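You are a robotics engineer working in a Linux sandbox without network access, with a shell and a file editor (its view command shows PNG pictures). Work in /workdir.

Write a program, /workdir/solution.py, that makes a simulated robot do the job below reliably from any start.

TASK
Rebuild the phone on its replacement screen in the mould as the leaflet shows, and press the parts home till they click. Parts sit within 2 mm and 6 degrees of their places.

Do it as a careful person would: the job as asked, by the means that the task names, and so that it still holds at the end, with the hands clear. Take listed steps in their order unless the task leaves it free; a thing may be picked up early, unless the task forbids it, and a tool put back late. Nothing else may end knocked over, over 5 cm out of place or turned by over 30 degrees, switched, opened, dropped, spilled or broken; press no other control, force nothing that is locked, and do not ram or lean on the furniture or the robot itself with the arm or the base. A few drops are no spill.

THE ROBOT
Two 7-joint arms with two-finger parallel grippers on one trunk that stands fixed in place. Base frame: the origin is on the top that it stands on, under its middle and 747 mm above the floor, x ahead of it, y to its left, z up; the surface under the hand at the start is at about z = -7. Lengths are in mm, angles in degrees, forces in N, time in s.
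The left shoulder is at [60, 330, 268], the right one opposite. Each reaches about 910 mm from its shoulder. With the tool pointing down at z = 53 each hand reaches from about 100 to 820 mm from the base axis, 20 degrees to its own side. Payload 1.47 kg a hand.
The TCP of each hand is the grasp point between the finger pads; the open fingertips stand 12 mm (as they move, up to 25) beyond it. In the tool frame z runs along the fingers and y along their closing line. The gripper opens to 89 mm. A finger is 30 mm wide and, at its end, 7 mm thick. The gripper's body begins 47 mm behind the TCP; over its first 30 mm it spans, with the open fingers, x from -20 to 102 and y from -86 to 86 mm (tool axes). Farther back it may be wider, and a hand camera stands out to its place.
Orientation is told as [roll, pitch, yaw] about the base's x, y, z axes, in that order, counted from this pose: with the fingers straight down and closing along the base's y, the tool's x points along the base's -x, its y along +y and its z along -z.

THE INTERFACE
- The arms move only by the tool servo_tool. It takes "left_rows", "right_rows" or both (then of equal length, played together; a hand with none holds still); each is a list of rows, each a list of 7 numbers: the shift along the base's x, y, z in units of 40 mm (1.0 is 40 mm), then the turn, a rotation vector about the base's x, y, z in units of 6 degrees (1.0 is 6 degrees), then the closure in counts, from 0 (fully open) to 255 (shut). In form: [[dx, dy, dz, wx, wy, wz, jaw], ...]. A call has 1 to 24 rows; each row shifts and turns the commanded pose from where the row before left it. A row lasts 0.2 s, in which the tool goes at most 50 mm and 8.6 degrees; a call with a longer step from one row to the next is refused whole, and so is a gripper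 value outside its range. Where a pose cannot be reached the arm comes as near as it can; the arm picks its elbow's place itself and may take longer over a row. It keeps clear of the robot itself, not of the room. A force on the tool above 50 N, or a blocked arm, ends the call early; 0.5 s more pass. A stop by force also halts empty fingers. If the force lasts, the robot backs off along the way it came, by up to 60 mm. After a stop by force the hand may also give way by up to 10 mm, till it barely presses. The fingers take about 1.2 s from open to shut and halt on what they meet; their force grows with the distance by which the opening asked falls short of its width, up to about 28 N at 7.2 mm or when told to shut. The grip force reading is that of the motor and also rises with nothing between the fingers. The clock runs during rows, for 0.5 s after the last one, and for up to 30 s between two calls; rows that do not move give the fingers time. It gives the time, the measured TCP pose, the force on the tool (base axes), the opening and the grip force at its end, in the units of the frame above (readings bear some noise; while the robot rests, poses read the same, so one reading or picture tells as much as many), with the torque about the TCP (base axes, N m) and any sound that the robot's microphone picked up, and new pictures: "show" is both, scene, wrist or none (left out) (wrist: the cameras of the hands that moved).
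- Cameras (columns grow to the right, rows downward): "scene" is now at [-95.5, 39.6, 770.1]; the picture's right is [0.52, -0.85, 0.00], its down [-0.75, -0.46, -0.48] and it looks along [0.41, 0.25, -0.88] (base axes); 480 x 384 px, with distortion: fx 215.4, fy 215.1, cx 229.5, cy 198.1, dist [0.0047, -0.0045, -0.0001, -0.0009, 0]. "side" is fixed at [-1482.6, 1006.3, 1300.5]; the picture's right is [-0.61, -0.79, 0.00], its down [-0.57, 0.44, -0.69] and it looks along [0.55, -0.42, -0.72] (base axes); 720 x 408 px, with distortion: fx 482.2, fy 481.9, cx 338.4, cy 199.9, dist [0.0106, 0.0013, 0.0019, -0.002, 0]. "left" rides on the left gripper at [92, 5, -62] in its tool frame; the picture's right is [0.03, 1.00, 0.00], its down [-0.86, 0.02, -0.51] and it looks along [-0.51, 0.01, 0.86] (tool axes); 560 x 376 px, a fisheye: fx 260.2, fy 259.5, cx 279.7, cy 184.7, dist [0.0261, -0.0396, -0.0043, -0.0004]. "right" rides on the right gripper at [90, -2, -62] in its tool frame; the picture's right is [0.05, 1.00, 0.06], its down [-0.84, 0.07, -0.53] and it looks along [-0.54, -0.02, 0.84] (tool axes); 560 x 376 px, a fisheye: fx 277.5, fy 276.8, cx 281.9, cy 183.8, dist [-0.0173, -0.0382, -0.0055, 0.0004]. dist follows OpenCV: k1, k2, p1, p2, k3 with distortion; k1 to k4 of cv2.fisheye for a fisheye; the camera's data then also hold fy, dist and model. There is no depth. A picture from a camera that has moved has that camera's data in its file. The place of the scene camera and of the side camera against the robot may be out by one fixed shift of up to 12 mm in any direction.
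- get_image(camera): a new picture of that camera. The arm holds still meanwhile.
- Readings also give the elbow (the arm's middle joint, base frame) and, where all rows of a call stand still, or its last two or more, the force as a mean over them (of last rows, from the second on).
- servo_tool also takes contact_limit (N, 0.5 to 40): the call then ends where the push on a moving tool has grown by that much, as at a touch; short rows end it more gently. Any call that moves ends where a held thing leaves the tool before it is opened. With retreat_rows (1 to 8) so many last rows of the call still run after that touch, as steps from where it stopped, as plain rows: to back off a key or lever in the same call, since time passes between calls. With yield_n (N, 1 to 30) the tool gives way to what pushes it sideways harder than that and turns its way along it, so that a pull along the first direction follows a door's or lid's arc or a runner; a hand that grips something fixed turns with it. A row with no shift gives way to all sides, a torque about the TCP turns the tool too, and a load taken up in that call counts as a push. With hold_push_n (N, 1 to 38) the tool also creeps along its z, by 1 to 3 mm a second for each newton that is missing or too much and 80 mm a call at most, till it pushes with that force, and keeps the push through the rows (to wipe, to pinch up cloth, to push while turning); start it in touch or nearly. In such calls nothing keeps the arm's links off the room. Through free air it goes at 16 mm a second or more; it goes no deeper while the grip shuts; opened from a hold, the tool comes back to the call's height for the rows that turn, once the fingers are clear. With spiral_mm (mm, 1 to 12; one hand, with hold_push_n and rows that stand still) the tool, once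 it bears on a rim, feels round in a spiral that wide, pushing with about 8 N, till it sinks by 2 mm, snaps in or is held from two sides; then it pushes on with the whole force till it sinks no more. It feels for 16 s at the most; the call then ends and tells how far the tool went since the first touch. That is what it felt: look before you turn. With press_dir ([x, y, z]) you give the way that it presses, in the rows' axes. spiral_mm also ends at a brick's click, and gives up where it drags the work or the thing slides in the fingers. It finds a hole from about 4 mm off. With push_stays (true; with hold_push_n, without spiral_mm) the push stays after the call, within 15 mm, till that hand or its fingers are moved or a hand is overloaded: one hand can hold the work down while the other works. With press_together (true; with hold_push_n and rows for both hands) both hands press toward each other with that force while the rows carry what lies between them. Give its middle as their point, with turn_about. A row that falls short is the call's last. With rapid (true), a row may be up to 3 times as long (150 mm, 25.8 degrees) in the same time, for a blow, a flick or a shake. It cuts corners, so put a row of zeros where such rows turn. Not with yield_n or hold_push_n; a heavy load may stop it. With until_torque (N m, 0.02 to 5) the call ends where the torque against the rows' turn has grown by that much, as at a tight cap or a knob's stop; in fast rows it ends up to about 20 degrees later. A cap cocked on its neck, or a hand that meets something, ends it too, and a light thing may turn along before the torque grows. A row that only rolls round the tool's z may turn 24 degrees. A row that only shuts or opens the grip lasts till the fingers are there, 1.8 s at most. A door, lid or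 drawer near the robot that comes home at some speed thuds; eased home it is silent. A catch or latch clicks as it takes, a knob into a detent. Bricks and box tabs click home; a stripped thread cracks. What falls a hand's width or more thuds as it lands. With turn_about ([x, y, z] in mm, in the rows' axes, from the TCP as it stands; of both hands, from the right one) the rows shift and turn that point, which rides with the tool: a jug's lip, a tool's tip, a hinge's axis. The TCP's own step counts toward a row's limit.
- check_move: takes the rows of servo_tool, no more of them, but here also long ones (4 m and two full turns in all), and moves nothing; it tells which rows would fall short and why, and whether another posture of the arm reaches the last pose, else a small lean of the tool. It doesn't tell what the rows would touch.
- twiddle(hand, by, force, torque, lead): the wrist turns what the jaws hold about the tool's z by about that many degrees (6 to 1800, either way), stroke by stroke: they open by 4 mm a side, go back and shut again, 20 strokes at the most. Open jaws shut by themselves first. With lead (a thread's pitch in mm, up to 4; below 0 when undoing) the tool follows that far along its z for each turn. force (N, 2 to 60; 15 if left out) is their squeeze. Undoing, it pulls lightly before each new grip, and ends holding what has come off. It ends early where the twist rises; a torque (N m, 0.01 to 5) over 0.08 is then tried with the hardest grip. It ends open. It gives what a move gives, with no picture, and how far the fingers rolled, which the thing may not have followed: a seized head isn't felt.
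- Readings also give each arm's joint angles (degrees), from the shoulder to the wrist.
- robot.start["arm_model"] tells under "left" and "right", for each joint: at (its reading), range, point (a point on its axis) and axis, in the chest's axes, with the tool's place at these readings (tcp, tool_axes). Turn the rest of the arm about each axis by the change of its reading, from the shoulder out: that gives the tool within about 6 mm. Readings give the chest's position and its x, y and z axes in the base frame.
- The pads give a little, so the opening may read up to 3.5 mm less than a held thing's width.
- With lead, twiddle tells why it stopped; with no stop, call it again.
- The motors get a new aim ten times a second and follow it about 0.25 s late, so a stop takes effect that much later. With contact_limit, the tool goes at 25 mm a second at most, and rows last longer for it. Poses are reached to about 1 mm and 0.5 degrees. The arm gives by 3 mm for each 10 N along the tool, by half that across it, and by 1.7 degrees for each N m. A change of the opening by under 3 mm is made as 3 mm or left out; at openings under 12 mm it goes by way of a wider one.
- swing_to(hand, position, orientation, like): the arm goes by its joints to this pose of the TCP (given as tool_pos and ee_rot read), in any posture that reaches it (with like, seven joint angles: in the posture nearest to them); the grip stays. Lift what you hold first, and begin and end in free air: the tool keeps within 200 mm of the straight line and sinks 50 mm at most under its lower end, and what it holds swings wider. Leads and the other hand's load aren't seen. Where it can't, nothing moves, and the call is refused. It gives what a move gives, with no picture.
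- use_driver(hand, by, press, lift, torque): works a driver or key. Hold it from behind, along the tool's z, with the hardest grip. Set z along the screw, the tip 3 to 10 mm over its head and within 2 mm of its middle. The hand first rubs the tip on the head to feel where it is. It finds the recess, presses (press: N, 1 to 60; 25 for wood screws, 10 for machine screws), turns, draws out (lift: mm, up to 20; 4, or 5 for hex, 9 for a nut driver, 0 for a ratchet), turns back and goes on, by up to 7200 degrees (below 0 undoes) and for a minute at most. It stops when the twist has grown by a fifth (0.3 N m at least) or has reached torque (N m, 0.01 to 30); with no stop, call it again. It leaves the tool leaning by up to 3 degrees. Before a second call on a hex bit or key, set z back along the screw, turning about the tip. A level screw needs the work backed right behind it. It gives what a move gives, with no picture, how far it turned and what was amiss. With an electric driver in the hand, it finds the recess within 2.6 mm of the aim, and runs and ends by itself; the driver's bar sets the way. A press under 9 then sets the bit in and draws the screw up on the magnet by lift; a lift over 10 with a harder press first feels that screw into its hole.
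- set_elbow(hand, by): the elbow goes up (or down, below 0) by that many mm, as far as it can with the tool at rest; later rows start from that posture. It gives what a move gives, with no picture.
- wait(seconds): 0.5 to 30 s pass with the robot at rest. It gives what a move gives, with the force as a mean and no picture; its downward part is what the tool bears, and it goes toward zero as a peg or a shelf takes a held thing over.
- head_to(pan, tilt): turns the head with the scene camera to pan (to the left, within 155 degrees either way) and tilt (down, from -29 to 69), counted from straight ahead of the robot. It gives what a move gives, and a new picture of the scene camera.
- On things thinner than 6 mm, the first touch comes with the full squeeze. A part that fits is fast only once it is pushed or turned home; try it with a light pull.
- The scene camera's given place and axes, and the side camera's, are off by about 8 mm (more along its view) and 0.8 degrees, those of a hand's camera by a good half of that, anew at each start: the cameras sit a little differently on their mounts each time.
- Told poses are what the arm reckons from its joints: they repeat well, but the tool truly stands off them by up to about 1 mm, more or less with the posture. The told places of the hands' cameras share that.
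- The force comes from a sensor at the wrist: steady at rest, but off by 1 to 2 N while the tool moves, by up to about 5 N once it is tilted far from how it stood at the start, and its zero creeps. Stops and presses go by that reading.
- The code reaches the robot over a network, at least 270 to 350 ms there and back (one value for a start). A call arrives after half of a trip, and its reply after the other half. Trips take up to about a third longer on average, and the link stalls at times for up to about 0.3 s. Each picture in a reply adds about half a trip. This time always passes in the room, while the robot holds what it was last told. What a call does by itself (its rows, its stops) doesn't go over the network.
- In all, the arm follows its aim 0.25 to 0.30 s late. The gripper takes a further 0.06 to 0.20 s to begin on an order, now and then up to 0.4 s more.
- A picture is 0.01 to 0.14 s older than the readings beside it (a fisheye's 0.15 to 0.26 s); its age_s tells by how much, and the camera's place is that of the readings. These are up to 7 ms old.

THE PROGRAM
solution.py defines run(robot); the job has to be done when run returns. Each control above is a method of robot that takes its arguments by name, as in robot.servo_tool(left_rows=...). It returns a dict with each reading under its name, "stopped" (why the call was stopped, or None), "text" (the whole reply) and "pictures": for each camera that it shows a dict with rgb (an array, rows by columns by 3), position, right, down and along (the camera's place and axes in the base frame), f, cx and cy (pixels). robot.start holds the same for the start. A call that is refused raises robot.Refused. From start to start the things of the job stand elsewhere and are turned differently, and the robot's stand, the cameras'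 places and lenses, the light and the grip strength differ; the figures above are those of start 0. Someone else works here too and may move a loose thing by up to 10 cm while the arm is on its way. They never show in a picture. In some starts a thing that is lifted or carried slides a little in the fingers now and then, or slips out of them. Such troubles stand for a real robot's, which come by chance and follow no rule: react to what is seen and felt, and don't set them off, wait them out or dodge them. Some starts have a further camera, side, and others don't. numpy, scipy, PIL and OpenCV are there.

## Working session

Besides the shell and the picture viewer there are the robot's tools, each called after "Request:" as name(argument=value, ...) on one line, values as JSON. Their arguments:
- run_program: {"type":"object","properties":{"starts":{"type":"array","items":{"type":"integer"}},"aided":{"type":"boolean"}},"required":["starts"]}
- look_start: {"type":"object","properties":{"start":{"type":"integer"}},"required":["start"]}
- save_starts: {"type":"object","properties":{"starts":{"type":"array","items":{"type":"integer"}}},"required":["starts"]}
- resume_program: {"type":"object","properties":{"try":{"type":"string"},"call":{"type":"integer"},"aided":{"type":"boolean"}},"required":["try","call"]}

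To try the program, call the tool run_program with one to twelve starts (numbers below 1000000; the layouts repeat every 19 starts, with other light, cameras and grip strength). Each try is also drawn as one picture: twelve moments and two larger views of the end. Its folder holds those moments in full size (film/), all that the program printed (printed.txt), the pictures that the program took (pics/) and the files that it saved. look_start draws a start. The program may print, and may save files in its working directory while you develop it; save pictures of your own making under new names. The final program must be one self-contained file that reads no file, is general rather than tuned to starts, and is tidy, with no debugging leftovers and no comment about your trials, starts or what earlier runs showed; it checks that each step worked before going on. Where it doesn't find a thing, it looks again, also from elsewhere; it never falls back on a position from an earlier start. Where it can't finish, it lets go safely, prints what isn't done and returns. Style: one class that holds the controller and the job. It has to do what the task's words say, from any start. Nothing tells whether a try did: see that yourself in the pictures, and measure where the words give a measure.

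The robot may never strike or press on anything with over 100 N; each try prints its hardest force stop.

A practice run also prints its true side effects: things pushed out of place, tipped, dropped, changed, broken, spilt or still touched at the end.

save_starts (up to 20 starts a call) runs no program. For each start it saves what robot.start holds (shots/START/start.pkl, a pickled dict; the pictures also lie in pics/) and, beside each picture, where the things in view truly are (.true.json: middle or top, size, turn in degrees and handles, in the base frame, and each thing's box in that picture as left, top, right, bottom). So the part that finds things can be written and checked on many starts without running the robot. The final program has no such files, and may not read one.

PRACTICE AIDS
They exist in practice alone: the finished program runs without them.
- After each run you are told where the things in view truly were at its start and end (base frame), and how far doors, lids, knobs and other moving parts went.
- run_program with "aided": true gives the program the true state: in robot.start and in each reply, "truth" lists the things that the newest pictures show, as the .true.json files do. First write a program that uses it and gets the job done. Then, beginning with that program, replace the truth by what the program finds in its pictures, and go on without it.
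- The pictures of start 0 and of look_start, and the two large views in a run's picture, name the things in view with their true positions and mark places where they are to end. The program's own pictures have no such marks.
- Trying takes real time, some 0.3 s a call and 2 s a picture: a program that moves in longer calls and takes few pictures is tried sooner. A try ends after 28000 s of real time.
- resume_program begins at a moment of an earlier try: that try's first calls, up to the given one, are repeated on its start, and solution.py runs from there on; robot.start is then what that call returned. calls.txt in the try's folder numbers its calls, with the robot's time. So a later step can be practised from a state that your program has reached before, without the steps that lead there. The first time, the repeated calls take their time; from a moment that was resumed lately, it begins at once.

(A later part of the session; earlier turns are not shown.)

```bash
cd /workdir && ls && cat build.sh && wc -l src/* && cat src/p0_head.py src/p1_models.py src/p1b_consts.py src/p2_helpers.py
```

```text
__pycache__
ba1.py
base.py
build.sh
cal9.pkl
dev.py
e1.py
e2.py
e3.py
e4.py
e5.py
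e6.py
geo.py
leafs.py
pics
runs
shots
solution.py
src
start0
summ.py
t1.py
t2.py
v
#!/bin/bash
# build.sh [experiment.py]  -> solution.py
cd /workdir; cat src/p*.py $1 > solution.py; python3 -m py_compile solution.py
   11 src/p0_head.py
  121 src/p1_models.py
    6 src/p1b_consts.py
   80 src/p2_helpers.py
  280 src/p3_vision.py
  112 src/p4_motion.py
  610 total
"""Rebuilds a phone in its mould, part by part, as the leaflet shows.

Things are found by matching drawn models of them against the pictures of the
hand cameras. Lengths are in mm, angles in degrees and forces in N.
"""
from types import SimpleNamespace

import cv2
import numpy as np
from scipy.spatial.transform import Rotation

COLOURS = {
    "plate": (120, 120, 125), "pad": (42, 42, 42), "white": (185, 182, 172), "orange": (205, 105, 25),
    "steel": (150, 150, 145), "black": (32, 32, 32), "label": (175, 175, 175), "print": (95, 95, 95),
    "amber": (165, 100, 20), "green": (45, 90, 55), "copper": (205, 140, 105), "gold": (220, 180, 90),
    "blue": (35, 50, 105), "navy": (55, 60, 80), "red": (150, 50, 35), "yellow": (215, 170, 45),
    "grey": (52, 52, 52), "tape": (36, 36, 36), "lens": (50, 65, 115), "brass": (95, 75, 40),
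}
SHAPES = {
    "mould": [
        ("plate", -84.3, 84.3, -49.8, 49.8, -20, -12, 5),
        ("label", -30, 30, -47.5, -40.6, -12, -12, 0),
        ("print", -27.5, 27.5, -45.3, -42.8, -12, -12, 0),
        ("steel", -79, -73, -44.6, -38.6, -12, -11, 3),
        ("steel", -79, -73, 38.6, 44.6, -12, -11, 3),
        ("steel", 73, 79, -44.6, -38.6, -12, -11, 3),
        ("steel", 73, 79, 38.6, 44.6, -12, -11, 3),
        ("pad", -53.9, 53.9, -21.3, 21.3, -12, 0, 0),
        ("white", -52, -37.6, 29.2, 36.4, -12, 7.2, 1),
        ("white", -52, -37.6, -36.4, -29.2, -12, 7.2, 1),
        ("white", -67.8, -60.6, 11, 22.4, -12, 7.2, 1),
        ("white", -67.8, -60.6, -22.4, -11, -12, 7.2, 1),
        ("orange", 37.6, 52, 29.2, 36.4, -12, 7.2, 1),
        ("orange", 37.6, 52, -36.4, -29.2, -12, 7.2, 1),
        ("orange", 60.6, 67.8, 11, 22.4, -12, 7.2, 1),
        ("orange", 60.6, 67.8, -22.4, -11, -12, 7.2, 1),
    ],
    "screen": [
        ("black", -60, 60, -28.5, 28.5, 0, 1.6, 7.5),
        ("steel", -59.7, 59.7, -28.2, 28.2, 1.6, 2.1, 7.2),
        ("tape", -57.3, -50.7, -19.3, 19.3, 2.1, 2.1, 0),
        ("amber", -53, 21, -16.4, -7.5, 2.1, 2.1, 0),
        ("tape", 21, 28.5, -17.3, -7, 2.1, 2.1, 0),
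        ("label", -9.5, 19, 6.5, 21, 2.1, 2.1, 0),
        ("print", -5.7, 14.5, 9.5, 18.3, 2.1, 2.1, 0),
    ],
    "frame": [
        ("black", -60, 60, -28.5, 28.5, 0, 1.2, 7.5),
        ("steel", -59, 59, -27.5, 27.5, 1.2, 1.2, 6.5),
        ("tape", -25, 5.6, 9.4, 18.6, 1.2, 1.2, 0),
        ("tape", -28.9, 1.8, -18.6, -9.4, 1.2, 1.2, 0),
        ("amber", -35.8, 22.3, -3.3, 3.3, 1.2, 1.2, 0),
        ("black", -60, 60, -28.5, 28.5, 1.2, 2.4, 7.5, 1.0),
        ("black", -37.7, -36.5, -26, 26, 1.2, 3.5, 0),
        ("black", 22.9, 24.1, -26, 26, 1.2, 3.5, 0),
        ("black", -36.5, -24.5, 24, 25, 1.2, 3.5, 0),
        ("black", -36.5, -24.5, -25, -24, 1.2, 3.5, 0),
        ("black", 10.8, 22.9, 24, 25, 1.2, 3.5, 0),
        ("black", 10.8, 22.9, -25, -24, 1.2, 3.5, 0),
        ("black", -53.2, -40.4, -26.4, -13.6, 1.2, 2.3, 6.4, 0.8),
        ("black", -56.5, -38.9, -12.8, -12, 1.2, 2.3, 0),
        ("black", 43.7, 44.5, -8, 27, 1.2, 2.3, 0),
        ("black", 44.5, 53.5, 22.4, 23.2, 1.2, 2.3, 0),
        ("black", 44.5, 56.5, 9.7, 10.5, 1.2, 2.3, 0),
        ("black", 56.3, 57.1, 10, 20.5, 1.2, 2.3, 0),
        ("black", 44.5, 56.4, 7.5, 8.3, 1.2, 2.3, 0),
        ("black", 44.5, 56.4, -8.3, -7.5, 1.2, 2.3, 0),
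        ("black", 47.1, 47.9, -7.5, 7.5, 1.2, 2.3, 0),
        ("black", 55.6, 56.4, -7.5, 7.5, 1.2, 2.3, 0),
    ],
    "main board": [
        ("green", -15.6, 3, -25.5, 25.5, 0, 1.2, 0.5),
        ("green", 2, 15.6, -23.4, -9.1, 0, 1.2, 0.5),
        ("steel", -13.9, 0.9, 4, 20, 1.2, 2.2, 0),
        ("copper", -12.9, 0.1, -12, 1, 1.2, 2.2, 0),
        ("grey", 5.4, 13.1, -20.2, -12.4, 1.2, 1.8, 0),
        ("grey", -10.8, -2, -21.2, -17.3, 1.2, 1.8, 0),
        ("gold", -8.2, -4.5, -21, -17.4, 1.8, 1.8, 0),
    ],
    "camera": [
        ("brass", -5.35, 5.35, -5.35, 5.35, 0, 2, 0.5),
        ("grey", -5.35, 5.35, -5.35, 5.35, 2, 4, 0.5),
        ("pad", -3.7, 3.7, -3.7, 3.7, 4, 5, 3.7),
        ("lens", -2.2, 2.2, -2.2, 2.2, 5, 5, 2.2),
    ],
    "earpiece": [
        ("steel", -3.5, 3.5, -6.75, 6.75, 0, 3, 0.7),
        ("red", -2, 2, -5, 5, 3, 3, 0),
    ],
    "socket board": [
        ("blue", -8.6, 8.6, -17.4, 17.4, 0, 1.2, 0.7),
        ("steel", -8.8, -1, -10.5, -1.6, 1.2, 2.1, 0),
        ("grey", 3, 6.8, 2.4, 12.4, 1.2, 1.9, 0),
        ("gold", 3.8, 6, 2.9, 11.8, 1.9, 1.9, 0),
        ("label", -3.3, -1.7, 9.1, 10.1, 1.2, 1.2, 0),
        ("label", -6.5, -4.9, 5.7, 6.7, 1.2, 1.2, 0),
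        ("label", -3.3, -1.7, 2.2, 3.2, 1.2, 1.2, 0),
    ],
    "motor": [
        ("steel", -4.85, 4.85, -4.85, 4.85, 0, 3.2, 4.85),
        ("yellow", -3.7, 3.7, -3.7, 3.7, 3.2, 3.2, 3.7),
    ],
    "loudspeaker": [
        ("grey", -8.6, 8.6, -16.4, 16.4, 0, 2.8, 1.2),
        ("label", -6.2, 6.2, -2.1, 14.2, 2.8, 2.8, 0),
        ("label", -6.2, 6.2, -13.7, -9.1, 2.8, 2.8, 0),
    ],
    "battery": [
        ("steel", -29, 29, -23.2, 23.2, 0, 4.3, 1.2),
        ("navy", 17.3, 28.5, -22.7, 22.7, 4.3, 4.3, 0),
        ("gold", 25, 29, 2.3, 12, 4.3, 4.3, 0),
        ("label", -26, 6, -19.7, -9.9, 4.3, 4.3, 0),
        ("print", -22.5, 2, -17, -12, 4.3, 4.3, 0),
        ("print", -25.6, -1, 4.9, 8.1, 4.3, 4.3, 0),
        ("print", -25.6, -3.8, 13.9, 17.2, 4.3, 4.3, 0),
    ],
    "shield": [
        ("steel", -9.1, 4.9, -25.2, 25.2, 0, 1.5, 0.7),
        ("grey", 4.9, 9.1, -25.2, 25.2, 0, 1.5, 0),
        ("gold", -5, -2.4, 20, 22.6, 1.5, 1.5, 1.3),
        ("gold", -5, -2.4, -22.6, -20, 1.5, 1.5, 1.3),
        ("print", -6.3, -5.7, -16.5, 16.5, 1.5, 1.5, 0),
        ("print", 1.4, 2, -16.5, 16.5, 1.5, 1.5, 0),
    ],
    "cover": [
        ("blue", -60, 60, -28.5, 28.5, 0, 4.1, 7.5),
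        ("black", 42.5, 55.8, 1.8, 23.5, 4.1, 4.4, 5),
        ("steel", 45.7, 54.1, 12.8, 21.2, 4.4, 4.4, 4.2),
        ("navy", 47.2, 52.6, 14.3, 19.7, 4.4, 4.4, 2.7),
        ("white", 47.2, 51.4, 4.5, 8.7, 4.4, 4.4, 2.1),
    ],
}
MOUNT_SPREAD = (6.0, 6.0, 6.0, 0.5, 0.5, 0.5)
ARM_WOBBLE = (0.15, 0.15, 0.15, 0.06, 0.06, 0.06, 0.0)
HANDS = ("left", "right")
SIDE = {"left": 1, "right": -1}
FULL_OPENING = 88.8
SYMMETRY = {"camera": 90, "earpiece": 180, "motor": 1}


def wrap(angle, period=360.0):
    return (angle + period / 2) % period - period / 2


def unit(vector):
    return vector / np.linalg.norm(vector)


def turn(rotation_vector):
    return Rotation.from_rotvec(rotation_vector, degrees=True).as_matrix()


def pose_at(position, yaw=0.0, axes=None):
    """A 4 x 4 pose from a position and either a yaw or a matrix of axes."""
    pose = np.eye(4)
    pose[:3, :3] = turn([0, 0, yaw]) if axes is None else axes
    pose[:3, 3] = position
    return pose


def carry(pose, points):
    return np.asarray(points, float) @ pose[:3, :3].T + pose[:3, 3]


def yaw_of(pose):
    return float(np.degrees(np.arctan2(pose[1, 0] - pose[0, 1], pose[0, 0] + pose[1, 1])))


def tilt_of(pose):
    return float(np.degrees(np.arccos(np.clip(pose[2, 2], -1, 1))))


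def between(start, end):
    """The shift and the rotation vector that take one pose to another, in the axes of the first."""
    step = np.linalg.inv(start) @ end
    return np.r_[step[:3, 3], Rotation.from_matrix(step[:3, :3]).as_rotvec(degrees=True)]


def moved(pose, twist):
    return pose @ pose_at(twist[:3], axes=turn(twist[3:6]))


def blur(image, sigma):
    return cv2.GaussianBlur(image, (0, 0), sigma)


def tones(image):
    """Brightness and two colour contrasts, on a scale that treats dark and bright parts alike."""
    mix = np.array([[0.33, 0.34, 0.33], [0.8, -0.8, 0.0], [-0.35, -0.35, 0.7]], np.float32)
    return cv2.transform(np.sqrt(np.maximum(image, 0) + 4).astype(np.float32), mix)


def outline(x0, x1, y0, y1, radius):
    """The corners of a rectangle with rounded corners."""
    radius = min(radius, (x1 - x0) / 2, (y1 - y0) / 2)
    centres = [(x1 - radius, y1 - radius), (x0 + radius, y1 - radius),
               (x0 + radius, y0 + radius), (x1 - radius, y0 + radius)]
    arc = np.linspace(0, np.pi / 2, 1 if radius <= 0 else 3 if radius < 2 else 6)
    return np.array([(x + radius * np.cos(a + k * np.pi / 2), y + radius * np.sin(a + k * np.pi / 2))
                     for k, (x, y) in enumerate(centres) for a in arc])


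def at_height(corners, z):
    return np.c_[corners, np.full(len(corners), z)]


class PhoneBuilder:
    """The controller of the robot and the job that it does."""

    def __init__(self, robot):
        self.robot = robot
        self.reading = robot.start
        self.aim = {hand: self.tool(hand) for hand in HANDS}
        self.jaw = {hand: 0 for hand in HANDS}
        self.heard = []
        self.scale = 1.0
        self.mount = {camera: np.eye(4) for camera in HANDS + ("scene",)}
        self.models = {}
```

```bash
cd /workdir && cat src/p3_vision.py src/p4_motion.py && cat e6.py && cat dev.py
```

```text
    # ---- Cameras ----

    def make_shot(self, camera, picture, tool=None, opening=0.0):
        """A picture with all that is needed to measure in it."""
        axes = np.array([picture["right"], picture["down"], picture["along"]], float).T
        told = pose_at(picture["position"], axes=Rotation.from_matrix(axes).as_matrix())
        shot = SimpleNamespace(camera=camera, lens=picture, told=told, tool=tool, opening=opening,
                               rgb=np.asarray(picture["rgb"], np.float32), blurred={})
        shot.clear = self.clear_pixels(shot)
        return shot

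    def eye(self, shot):
        return shot.told @ self.mount[shot.camera]

    def project(self, shot, points):
        """The pixels at which points of the base frame show."""
        eye, lens = self.eye(shot), shot.lens
        x, y, z = np.moveaxis((points - eye[:3, 3]) @ eye[:3, :3], -1, 0)
        k = lens["dist"]
        if lens["model"] == "fisheye":
            r = np.hypot(x, y) + 1e-9
            angle = np.arctan2(r, z)
            a2 = np.minimum(angle, 1.2) ** 2
            gain = angle * (1 + a2 * (k[0] + a2 * (k[1] + a2 * (k[2] + a2 * k[3])))) / r
            u, v = gain * x, gain * y
        else:
            x, y = x / np.maximum(z, 1.0), y / np.maximum(z, 1.0)
            r2 = np.minimum(x * x + y * y, 4.0)
            gain = 1 + r2 * (k[0] + r2 * (k[1] + r2 * k[4]))
            u = gain * x + 2 * k[2] * x * y + k[3] * (r2 + 2 * x * x)
            v = gain * y + 2 * k[3] * x * y + k[2] * (r2 + 2 * y * y)
        return np.stack([lens["f"] * u + lens["cx"], lens["fy"] * v + lens["cy"]], -1)

    def clear_pixels(self, shot):
        """1 where a picture shows the room, 0 where it shows the gripper or the rim of the lens."""
        clear = np.zeros(shot.rgb.shape[:2], np.uint8)
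        clear[2:-2, 2:-2] = 1
        if shot.tool is None:
            return clear
        rows, columns = np.indices(clear.shape)
        clear[np.hypot(columns - shot.lens["cx"], rows - shot.lens["cy"]) > 0.475 * clear.shape[1]] = 0
        slack = 7.0 if np.allclose(self.mount[shot.camera], np.eye(4)) else 0.8
        tip, half = -self.tip_length(shot.opening), shot.opening / 2
        boxes = [(20, -60, 60, 44, 60)]
        for reach, thick, low, high in ((15, 7, 0, 12), (15, 13, 12, 30), (19, 32, 30, 70)):
            boxes += [(reach, half, half + thick, tip + low, tip + high),
                      (reach, -half - thick, -half, tip + low, tip + high)]
        for reach, y0, y1, z0, z1 in boxes:
            spans = [np.linspace(a - slack, b + slack, 3) for a, b in ((-reach, reach), (y0, y1), (z0, z1))]
            points = np.stack(np.meshgrid(*spans), -1).reshape(-1, 3)
            pixels = self.project(shot, carry(shot.tool, points))
            cv2.fillConvexPoly(clear, cv2.convexHull(np.rint(pixels).astype(np.int32)), 0)
        return clear

    @staticmethod
    def tip_length(opening):
        """How far the fingertips stand beyond the TCP; they swing on links 55 mm long."""
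        return float(np.sqrt(55.0 ** 2 - (opening / 2 - 8.9) ** 2)) - 30.0

    def sample(self, shot, points, coarse=1):
        """The colours that a picture shows at a grid of points, and where they are in clear view."""
        if coarse not in shot.blurred:
            shot.blurred[coarse] = blur(shot.rgb, 0.7 * coarse) if coarse > 1 else shot.rgb
        pixels = self.project(shot, points).astype(np.float32)
        colours = cv2.remap(shot.blurred[coarse], pixels, None, cv2.INTER_LINEAR, borderMode=cv2.BORDER_REPLICATE)
        return colours, cv2.remap(shot.clear, pixels, None, cv2.INTER_NEAREST).astype(np.float32)

    # ---- Drawn models ----

    def model(self, *names):
        """The convex slabs that draw one thing, or several as they sit together in the mould."""
        if names in self.models:
            return self.models[names]
        slabs, paints = [], []
        for name in names:
            shift = SEATS[name] if len(names) > 1 else (0, 0, 0)
            for colour, x0, x1, y0, y1, z0, z1, radius, *wall in SHAPES[name]:
                pieces = [outline(x0, x1, y0, y1, radius)]
                if wall:
                    outer, w = pieces[0], wall[0]
                    inner = outline(x0 + w, x1 - w, y0 + w, y1 - w, radius - w)
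                    pieces = [np.array([outer[k - 1], outer[k], inner[k], inner[k - 1]]) for k in range(len(outer))]
                if (name, colour) not in paints:
                    paints.append((name, colour))
                levels = np.linspace(z0, z1, int((z1 - z0) / 3) + 2)
                slabs += [SimpleNamespace(corners=np.r_[at_height(piece, high), at_height(piece, low)] + shift,
                                          paint=paints.index((name, colour)), capped=high == z1, thick=high > low)
                          for low, high in zip(levels, levels[1:]) for piece in pieces]
        slabs.sort(key=lambda slab: round(slab.corners[0, 2], 3))
        corners = np.concatenate([slab.corners for slab in slabs])
        face = np.median([slab.corners[0, 2] for slab in slabs if slab.capped])
        colours = np.array([np.multiply(COLOURS[colour], shade) for _, colour in paints for shade in (1, 0.55)])
        self.models[names] = SimpleNamespace(slabs=slabs, corners=corners, face=face,
                                             colours=colours.astype(np.float32))
        return self.models[names]

    @staticmethod
    def paint(canvas, model, pixels, first=1):
        """Draws the numbers of a model's paints, from the lowest slab up, given the pixels of its corners."""
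        pixels = np.rint(np.clip(pixels, -4000, 8000) * 16).astype(np.int32)
        start = 0
        for slab in model.slabs:
            corners = pixels[start:start + len(slab.corners)]
            start += len(corners)
            if slab.thick:
                cv2.fillConvexPoly(canvas, cv2.convexHull(corners), first + 2 * slab.paint + 1, cv2.LINE_8, 4)
            if slab.capped:
                cv2.fillConvexPoly(canvas, corners[:len(corners) // 2], first + 2 * slab.paint, cv2.LINE_8, 4)

    def compare(self, shot, model, pose, coarse=1, backdrop=None):
        """Draws a model where the picture should show it, and tells how it would have to move to match.

        Gives the normal equations of a shift, a turn and a growth (in percent) of the model, and its
        likeness to the picture. A backdrop is a further (model, pose) that lies under it and stays put.
        """
        eye = self.eye(shot)[:3, 3]
        along = unit(pose[:3, 3] - eye)
        right = unit(pose[:3, 0] - along * (along @ pose[:3, 0]))
        axes = np.array([right, np.cross(along, right), along]).T
        focal, fine = shot.lens["f"] / coarse, 4

        def flatten(points):
            local = (points - eye) @ axes
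            return focal * local[..., :2] / np.maximum(local[..., 2:], 20.0)

        corners = flatten(carry(pose, model.corners * self.scale))
        origin = np.floor(np.maximum(corners.min(0), -1.2 * focal)) - 8
        width, height = (np.minimum(corners.max(0), 1.2 * focal) + 9 - origin).astype(int)
        columns, rows = np.meshgrid(np.arange(width) + origin[0], np.arange(height) + origin[1])
        rays = np.dstack([columns, rows, np.full_like(rows, focal)]) @ axes.T
        seen, clear = self.sample(shot, eye + rays, coarse)

        canvas = np.zeros((height * fine, width * fine), np.uint8)
        colours = model.colours
        if backdrop:
            behind = flatten(carry(backdrop[1], backdrop[0].corners * self.scale))
            self.paint(canvas, backdrop[0], (behind - origin + 0.5) * fine - 0.5, 1 + len(colours))
            colours = np.r_[colours, backdrop[0].colours]
        self.paint(canvas, model, (corners - origin + 0.5) * fine - 0.5)
        used = np.flatnonzero(np.bincount(canvas[::2, ::2].ravel())[1:])
        shares = np.dstack([blur(cv2.resize(cv2.compare(canvas, int(k) + 1, cv2.CMP_EQ), (width, height),
                                            interpolation=cv2.INTER_AREA).astype(np.float32) / 255, 0.95)
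                            for k in used])
        own = shares[..., used < len(model.colours)].sum(-1)
        weight = clear * (own > 0.03)
        result = SimpleNamespace(normal=np.zeros((7, 7)), pull=np.zeros(7), likeness=0.0,
                                 visible=float((own * clear).sum() / (own.sum() + 1e-6)))
        if (own * clear).sum() < 12:
            return result

        bare = np.clip(1 - shares.sum(-1), 0, 1)
        outside = clear * (bare > 0.97) + np.float32(1e-5)
        room = blur(seen * outside[..., None], 2.0) * (bare / blur(outside, 2.0))[..., None]
        table = (shares * clear[..., None]).reshape(-1, len(used))
        moments, sums = table.T @ table, table.T @ (seen - room).reshape(-1, 3)
        nominal = colours[used]
        nominal = nominal * (nominal * sums).sum(0) / (nominal * (moments @ nominal)).sum(0)
        fitted = np.linalg.solve(moments + 3 * np.eye(len(used)), sums + 3 * nominal).astype(np.float32)
        drawn = shares @ fitted + room
        light = blur((seen * drawn).sum(-1) * clear + 1, 6.0) / blur((drawn * drawn).sum(-1) * clear + 1, 6.0)
        drawn *= light[..., None]

        def detail(image):
            smooth = blur(image * clear[..., None], 3.5) / (blur(clear, 3.5)[..., None] + 1e-4)
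            return (image - smooth)[weight > 0]

        a, b = detail(tones(blur(seen, 0.7))), detail(tones(blur(shares @ nominal + room, 0.7)))
        result.likeness = float((a * b).sum() / np.sqrt((a * a + 0.05 * b * b).sum() * (b * b).sum() + 1e-6))
        result.seen, result.drawn, result.clear, result.fitted = seen, drawn, clear, (used, fitted, np.diag(moments))  # DEV

        error = detail(drawn - seen)
        slopes = np.stack([detail(cv2.Sobel(drawn, -1, dx, 1 - dx, ksize=1) / 2) for dx in (1, 0)], -1)
        strength = (slopes ** 2).sum((1, 2))
        misfit = (error ** 2).sum(-1)
        noise = float((misfit * strength).sum() / (strength.sum() + 1e-6)) + 4.0
        result.cost = float(np.sqrt(misfit + 100).sum() - 10 * len(misfit))  # DEV
        result.error = (seen - drawn, flatten, origin, eye, axes, focal)  # DEV
        keep = strength > 0.15 * strength.mean()
        trust = 1 / (noise + 0.7 * misfit[keep]) / 20

        inverse = np.linalg.inv(pose)
        start, ways = carry(inverse, eye), rays[weight > 0][keep] @ pose[:3, :3]
        points = start + ways * ((model.face * self.scale - start[2]) / np.minimum(ways[:, 2], -1.0))[:, None]
        motions = [np.broadcast_to(axis, points.shape) for axis in np.eye(3)]
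        motions += [np.cross(np.radians(axis), points) for axis in np.eye(3)] + [points / 100]
        here = flatten(carry(pose, points))
        flow = np.stack([(flatten(carry(pose, points + 0.01 * motion)) - here) * 100 for motion in motions], -1)
        jacobian = (slopes[keep] @ flow).reshape(-1, 7)
        weighted = jacobian * np.repeat(trust, 3)[:, None]
        result.normal, result.pull = weighted.T @ jacobian, weighted.T @ error[keep].ravel()
        return result

    def fit(self, shots, model, guess, spread, levels=(3, 2, 1), backdrop=None, calibrate=False, resize=False,
            start=None):
        """The pose near a guess at which a model best matches some pictures.

        spread tells how far the guess may be off, along and about the model's axes. With calibrate the
        place of the camera on its hand is fitted as well, with resize the size of the phone.
        """
        pose, camera = (guess if start is None else start).copy(), shots[0].camera
        spreads = np.r_[spread, 3.0 if resize else 1e-4, MOUNT_SPREAD if calibrate else np.full(6, 1e-4)]
        wobble = np.diag(np.square(ARM_WOBBLE)) * (len(shots) > 1)
        for coarse in levels:
            for _ in range(8):
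                normal = np.diag(spreads ** -2.0)
                offsets = np.r_[between(guess, pose), 100 * (self.scale - 1) * resize,
                                between(np.eye(4), self.mount[camera]) * calibrate]
                pull = -normal @ offsets
                matches = [self.compare(shot, model, pose, coarse, backdrop) for shot in shots]
                for shot, match in zip(shots, matches):
                    seen_from = np.linalg.inv(self.eye(shot)) @ pose
                    link = np.eye(7, 13)
                    for k, nudge in enumerate(np.eye(6) * 0.01):
                        link[:6, 7 + k] = 100 * between(seen_from, moved(np.eye(4), -nudge) @ seen_from)
                    softened = np.linalg.inv(np.eye(7) + match.normal @ wobble)
                    normal += link.T @ softened @ match.normal @ link
                    pull += link.T @ softened @ match.pull
                step = np.linalg.solve(normal, pull)
                pose = moved(pose, step[:6])
                if resize:
                    self.scale *= 1 + step[6] / 100
                if calibrate:
                    self.mount[camera] = moved(self.mount[camera], step[7:])
                if np.abs(step).max() < 0.04 * coarse ** 2:
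                    break
        visible = np.array([match.visible for match in matches])
        likeness = float(visible @ [match.likeness for match in matches] / (visible.sum() + 1e-6))
        return SimpleNamespace(pose=pose, likeness=likeness, visible=float(visible.max()),
                               matches=matches,  # DEV
                               doubt=np.sqrt(np.diag(np.linalg.inv(normal))[:6]))

    def search(self, shot, name, centre, radius, count=3):
        """Level poses, within a radius of a centre, at which a picture looks most like a thing."""
        model = self.model(name)
        corners = model.corners[:, :2] * self.scale
        length = np.ptp(corners, axis=0).max()
        pixel = np.linalg.norm(self.eye(shot)[:3, 3] - centre) / shot.lens["f"]
        cell = max(length / 44, 0.8 * pixel, 0.7)
        half = np.ceil(np.abs(corners).max(0) / cell + (0 if name == "mould" else 2)).astype(int)
        canvas = np.zeros(4 * (2 * half[::-1] + 1), np.uint8)
        self.paint(canvas, model, (corners / cell + half + 0.5) * 4 - 0.5)

        reach = int(radius / cell)
        size = reach + int(np.hypot(*half)) + 1
        across = np.arange(-size, size + 1) * cell
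        grid = np.dstack([*np.meshgrid(across, across), np.full((len(across),) * 2, model.face)]) + centre
        seen, clear = self.sample(shot, grid, max(1, int(cell / pixel)))
        if not clear.any():
            return []
        grounds = [COLOURS["grey"], np.median(seen[clear > 0], axis=0)]
        seen = tones(np.where(clear[..., None] > 0, blur(seen, 0.6), grounds[1]))
        stamps = [tones(blur(cv2.resize(np.r_[[ground], model.colours].astype(np.float32)[canvas],
                                        tuple(2 * half + 1), interpolation=cv2.INTER_AREA),
                             float(np.hypot(0.6, pixel / cell)))) for ground in grounds]
        rows, columns = np.indices((2 * reach + 1,) * 2) - reach
        beyond = np.hypot(rows, columns) > reach
        peaks = []
        for yaw in np.arange(0, SYMMETRY.get(name, 360), np.clip(300 * cell / length, 7.5, 22.5)):
            axes = turn([0, 0, yaw])[:2, :2]
            warp = np.c_[axes, size - axes @ (reach + half)]
            view = cv2.warpAffine(seen, warp, tuple(2 * (reach + half) + 1),
                                  flags=cv2.INTER_LINEAR | cv2.WARP_INVERSE_MAP, borderMode=cv2.BORDER_REPLICATE)
            window = tuple(2 * half + 1)
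            energy = cv2.blur(view * view, window) - cv2.blur(view, window) ** 2
            energy = energy[half[1]:-half[1], half[0]:-half[0]].sum(-1) * np.prod(window)
            for stamp in stamps:
                stamp = stamp - stamp.mean((0, 1))
                own = float((stamp ** 2).sum())
                score = cv2.matchTemplate(view, stamp, cv2.TM_CCORR) / np.sqrt(own * (np.abs(energy) + 0.1 * own))
                score[beyond] = 0
                top = (score == cv2.dilate(score, np.ones((9, 9)))) & (score > 0.3)
                peaks += [(value, centre + np.r_[axes @ (column, row) * cell, 0], yaw)
                          for value, column, row in sorted(zip(score[top], columns[top], rows[top]))[-count:]]
        found = []
        for value, position, yaw in sorted(peaks, key=lambda peak: -peak[0]):
            if len(found) < count and all(np.linalg.norm(position - other.pose[:3, 3]) > length / 3
                                          for other in found):
                found.append(SimpleNamespace(pose=pose_at(position, yaw), score=float(value)))
        return found

    # ---- Arms ----

    def tool(self, hand):
        """The measured pose of a TCP; its axes are those of the base when the fingers point down at yaw 0."""
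        axes = Rotation.from_euler("xyz", self.reading[hand + "_ee_rot"], degrees=True).as_matrix()
        return pose_at(self.reading[hand + "_tool_pos"], axes=axes)

    def opening(self, hand):
        return float(self.reading[hand + "_gripper_width"])

    def joints(self, hand):
        return np.array(self.reading[hand + "_joint angles"], float)

    def shoulder(self, hand):
        return np.array(self.robot.start["arm_model"][hand]["point"][0][:2], float)

    def polar(self, hand, position):
        """The distance and the bearing of a place from a shoulder."""
        x, y = np.asarray(position)[:2] - self.shoulder(hand)
        return float(np.hypot(x, y)), float(np.degrees(np.arctan2(y, x)))

    def around(self, hand, distance, bearing, z):
        return np.r_[self.shoulder(hand) + distance * turn([0, 0, bearing])[:2, 0], z]

    def wrist_for(self, hand, pose):
        """The angle of the last joint that a pose takes with the elbow up, counted like a yaw."""
        return wrap(yaw_of(pose) - self.polar(hand, pose[:3, 3])[1] + 180)

    def wrist_now(self, hand):
        joint = SIDE[hand] * self.joints(hand)[6]
        return joint + wrap(self.wrist_for(hand, self.aim[hand]) - joint)

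    def note(self, reply):
        """Keeps the readings and the sounds of a reply."""
        self.reading = reply
        for line in reply["text"].split("\n"):  # DEV
            if not line.startswith(("left_", "right_", "chest", "head", "clock")) and "joints allow" not in line:  # DEV
                print("     |", reply["clock"], line.replace("the force on the tool changed by as much as was asked; the commanded pose now lies on the row's line, as far along as the tool got", "touch")[:260])  # DEV
        return reply

    def rows_to(self, hand, poses):
        rows, last = [], self.aim[hand]
        for pose in poses:
            spin = Rotation.from_matrix(pose[:3, :3] @ last[:3, :3].T).as_rotvec(degrees=True)
            rows.append([float(v) for v in np.r_[(pose[:3, 3] - last[:3, 3]) / 40, spin / 6]] + [self.jaw[hand]])
            last = pose
        return rows

    def play(self, hand, poses, show=None, **options):
        """Takes a hand through poses, one a row. Tells whether it got to the last."""
        for first in range(0, len(poses), 24):
            chunk = poses[first:first + 24]
            if show and first + 24 >= len(poses):
                options["show"] = show
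            reply = self.note(self.robot.servo_tool(**{hand + "_rows": self.rows_to(hand, chunk)}, **options))
            self.aim[hand] = chunk[-1].copy()
            short = "out of reach" in reply["text"] and np.abs(between(chunk[-1], self.tool(hand))).max() > 1.5
            if reply["stopped"] or short:
                self.aim[hand] = self.tool(hand)
                return False
        return True

    @staticmethod
    def line(start, end, stride):
        """Poses that lead straight from one pose to another."""
        twist = between(start, end)
        count = int(max(np.linalg.norm(twist[:3]) / stride, np.linalg.norm(twist[3:]) / min(8.0, stride))) + 1
        return [moved(start, twist * k / count) for k in range(1, count + 1)]

    def crossing(self, hand, start, end, wrist, stride):
        """Poses from one pose to another that keep off the arm's own base and the stop of its last joint."""
        (near, bearing), (far, end_bearing) = self.polar(hand, start[:3, 3]), self.polar(hand, end[:3, 3])
        spin = self.wrist_for(hand, end) - wrist
        lean = [Rotation.from_matrix(turn([0, 0, -yaw_of(p)]) @ p[:3, :3]).as_rotvec(degrees=True)
                for p in (start, end)]
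        shares = np.linspace(0, 1, 101)
        points = start[:3, 3] + np.outer(shares, end[:3, 3] - start[:3, 3])
        reach, bearings = np.array([self.polar(hand, point) for point in points]).T
        reach = np.maximum(reach, np.interp(shares, [0, 1], [min(near, 250), min(far, 250)]))
        points = np.array([self.around(hand, *place) for place in zip(reach, bearings, points[:, 2])])
        track = np.c_[points, yaw_of(start) + bearings - bearing + spin * shares,
                      lean[0] + np.outer(shares, lean[1] - lean[0])]
        steps = np.diff(track, axis=0)
        effort = np.r_[0, np.cumsum(np.maximum(np.linalg.norm(steps[:, :3], axis=1) / stride,
                                               np.linalg.norm(steps[:, 3:], axis=1) / 7.5) + 1e-9)]
        marks = np.linspace(0, effort[-1], int(effort[-1]) + 2)[1:]
        track = np.array([np.interp(marks, effort, column) for column in track.T]).T
        return [pose_at(row[:3], axes=turn([0, 0, row[3]]) @ turn(row[4:])) for row in track]

    def route(self, hand, goal, height, start=None, stride=40.0):
        """Poses that lead up to a height if need be, across and down to a goal."""
        wrist = self.wrist_now(hand) if start is None else self.wrist_for(hand, start)
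        start = self.aim[hand] if start is None else start
        above_start, above_goal = start.copy(), goal.copy()
        above_start[2, 3], above_goal[2, 3] = max(start[2, 3], height), max(goal[2, 3], height)
        poses = self.line(start, above_start, 20.0) if start[2, 3] < height else []
        poses += self.crossing(hand, above_start, above_goal, wrist, stride)
        return poses + ([above_goal] + self.line(above_goal, goal, 15.0) if goal[2, 3] < height else [])

    def swing(self, hand, pose):
        """Takes an arm by its joints to a pose, with the elbow up."""
        bearing = self.polar(hand, pose[:3, 3])[1]
        like = [-SIDE[hand] * bearing, -15, 0, 140, 0, 55, SIDE[hand] * self.wrist_for(hand, pose)]
        try:
            self.note(self.robot.swing_to(hand=hand, position=[float(v) for v in pose[:3, 3]],
                                          orientation=[0.0, 0.0, yaw_of(pose)], like=[float(v) for v in like]))
        except self.robot.Refused as refusal:
            print("swing refused", refusal)  # DEV
            return False
        self.aim[hand] = self.tool(hand) if self.reading["stopped"] else pose.copy()
        return not self.reading["stopped"]


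import re,pickle
def keep(B,h,name):
    p=dict(B.reading['pictures'][h]); p['truth']=B.reading.get('truth'); p['read']={k:v for k,v in B.reading.items() if k not in('pictures','truth','arm_model')}
    pickle.dump(p,open(f'{name}.pkl','wb'))
def run(robot):
    B=PhoneBuilder(robot)
    def go(h,r,az,z,w,**k):
        g=pose_at(B.around(h,r,az,z),az+w+180)
        ok=B.play(h,B.route(h,g,z)+[g]*2,**k); print(h,(r,round(az),z,w),ok,B.reading['clock'],B.joints(h),B.reading[h+'_elbow'])
    for h in HANDS:
        r,az=B.polar(h,B.aim[h][:3,3])
        go(h,320,az,370,float(np.clip(B.wrist_now(h),-100,100)))
        print(B.swing(h,B.aim[h]),B.joints(h))
    go('left',320,90,370,0)
    go('right',420,65,370,115,show='wrist'); h='right'; keep(B,h,'survey')
    sh=B.make_shot(h,B.reading['pictures'][h],B.tool(h),88.8)
    F=[B.fit([sh],B.model('mould'),c.pose,[20,20,10,.01,.01,10],levels=(2,1)) for c in B.search(sh,'mould',np.array([280,100,15.]),400,4)]
    print([(f.pose[:3,3].round(),round(f.likeness,2)) for f in F]); M=max(F,key=lambda f:f.likeness).pose
    shots=[]
    for i,(yaw,u,z) in enumerate(((180,0,70),(140,-10,70),(200,-10,120),(250,-10,130),(300,50,130),(330,60,100))):
        g=pose_at(M[:3,3]+turn([0,0,yaw])@[u,0,z]+[25,0,0],yaw)
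        B.play(h,B.route(h,g,0)+[g]*3,show='wrist')
        if h in B.reading['pictures']: keep(B,h,f'right{i}'); shots.append(B.make_shot(h,B.reading['pictures'][h],B.tool(h),88.8))
    r=B.fit(shots,B.model('mould'),M,[12,12,9,.01,.01,9],levels=(8,4,2,1),calibrate=True,resize=True); M=r.pose
    print('MOULD',M[:3,3].round(1),yaw_of(M),r.likeness,B.scale,B.polar('left',M[:3,3]),B.polar('right',M[:3,3]))
    if abs(B.scale-.967)>.01: return
    def probe(h,az,yaw,jaw,lean,z=38):
        B.jaw[h]=jaw; ax=turn(turn([0,0,az])@[0,lean,0])@turn([0,0,yaw])
        P=[pose_at(B.around('left',r,az,z)+ax@[0,0,22]-[0,0,22],axes=ax) for r in range(200,95,-5)]
        rt=B.route(h,P[0],0)
        o=robot.check_move(**{h+'_rows':B.rows_to(h,[rt[len(rt)//3],rt[2*len(rt)//3]]+P)}); B.jaw[h]=0
        m=re.search(r'short: row (\d+).*?: (.{18})',o['text']); return (215-5*int(m[1]),m[2][-6:]) if m else 0
    for laz in (90,0,170):
        go('right',500,55,150,0); go('left',320,laz,370,0)
        for jaw in (0,80,200):
            print('right',laz,jaw,[(yaw,probe('right',-10,yaw-10,jaw,0)) for yaw in (180,225,270)])
    print('right lean',[(l,probe('right',-10,260,80,l)) for l in (5,10,15)])
    go('right',320,0,370,0); go('left',320,20,370,0); go('left',260,20,100,0)
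    for lean in (0,5,10,20,30):
        for jaw in (0,80):
            print('left',lean,jaw,[(yaw,probe('left',0,yaw,jaw,lean)) for yaw in (90,180,270)])
import glob,types,sys,time,os
from geo import *
np.set_printoptions(precision=2,suppress=True,linewidth=200)
S=types.ModuleType('S'); exec(''.join(open(f).read() for f in sorted(glob.glob('/workdir/src/p*.py'))),S.__dict__)
from scipy.spatial.transform import Rotation as Rot
def shot_of(B,f,h):
    p=pickle.load(open(f,'rb')); r=p['read']
    tool=S.pose_at(r[h+'_tool_pos'],axes=Rot.from_euler('xyz',r[h+'_ee_rot'],degrees=True).as_matrix())
    s=B.make_shot(h,p,tool,r[h+'_gripper_width']); s.truth=p.get('truth'); return s
def pp(P): return np.r_[P[:3,3],Rot.from_matrix(P[:3,:3]).as_euler('xyz',degrees=True)]
def viz(m,z=2,g=1.3):
    a=m.seen*(0.5+0.5*m.clear[...,None])*g; e=128+3*(m.seen-m.drawn)*m.clear[...,None]
    return cv2.resize(np.clip(np.hstack([a,m.drawn*g,e]),0,255).astype(np.uint8),None,fx=z,fy=z,interpolation=cv2.INTER_CUBIC)
NAMES={'screen':'replacement screen','frame':'middle frame','main board':'green main board','camera':'square camera','earpiece':'small earpiece','socket board':'blue socket board','motor':'coin motor','loudspeaker':'black loudspeaker','battery':'flat battery','shield':'steel shield','cover':'blue rear cover'}
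def fake(s=9): return S.PhoneBuilder(types.SimpleNamespace(start=pickle.load(open(f'/workdir/shots/{s}/start.pkl','rb'))))
```

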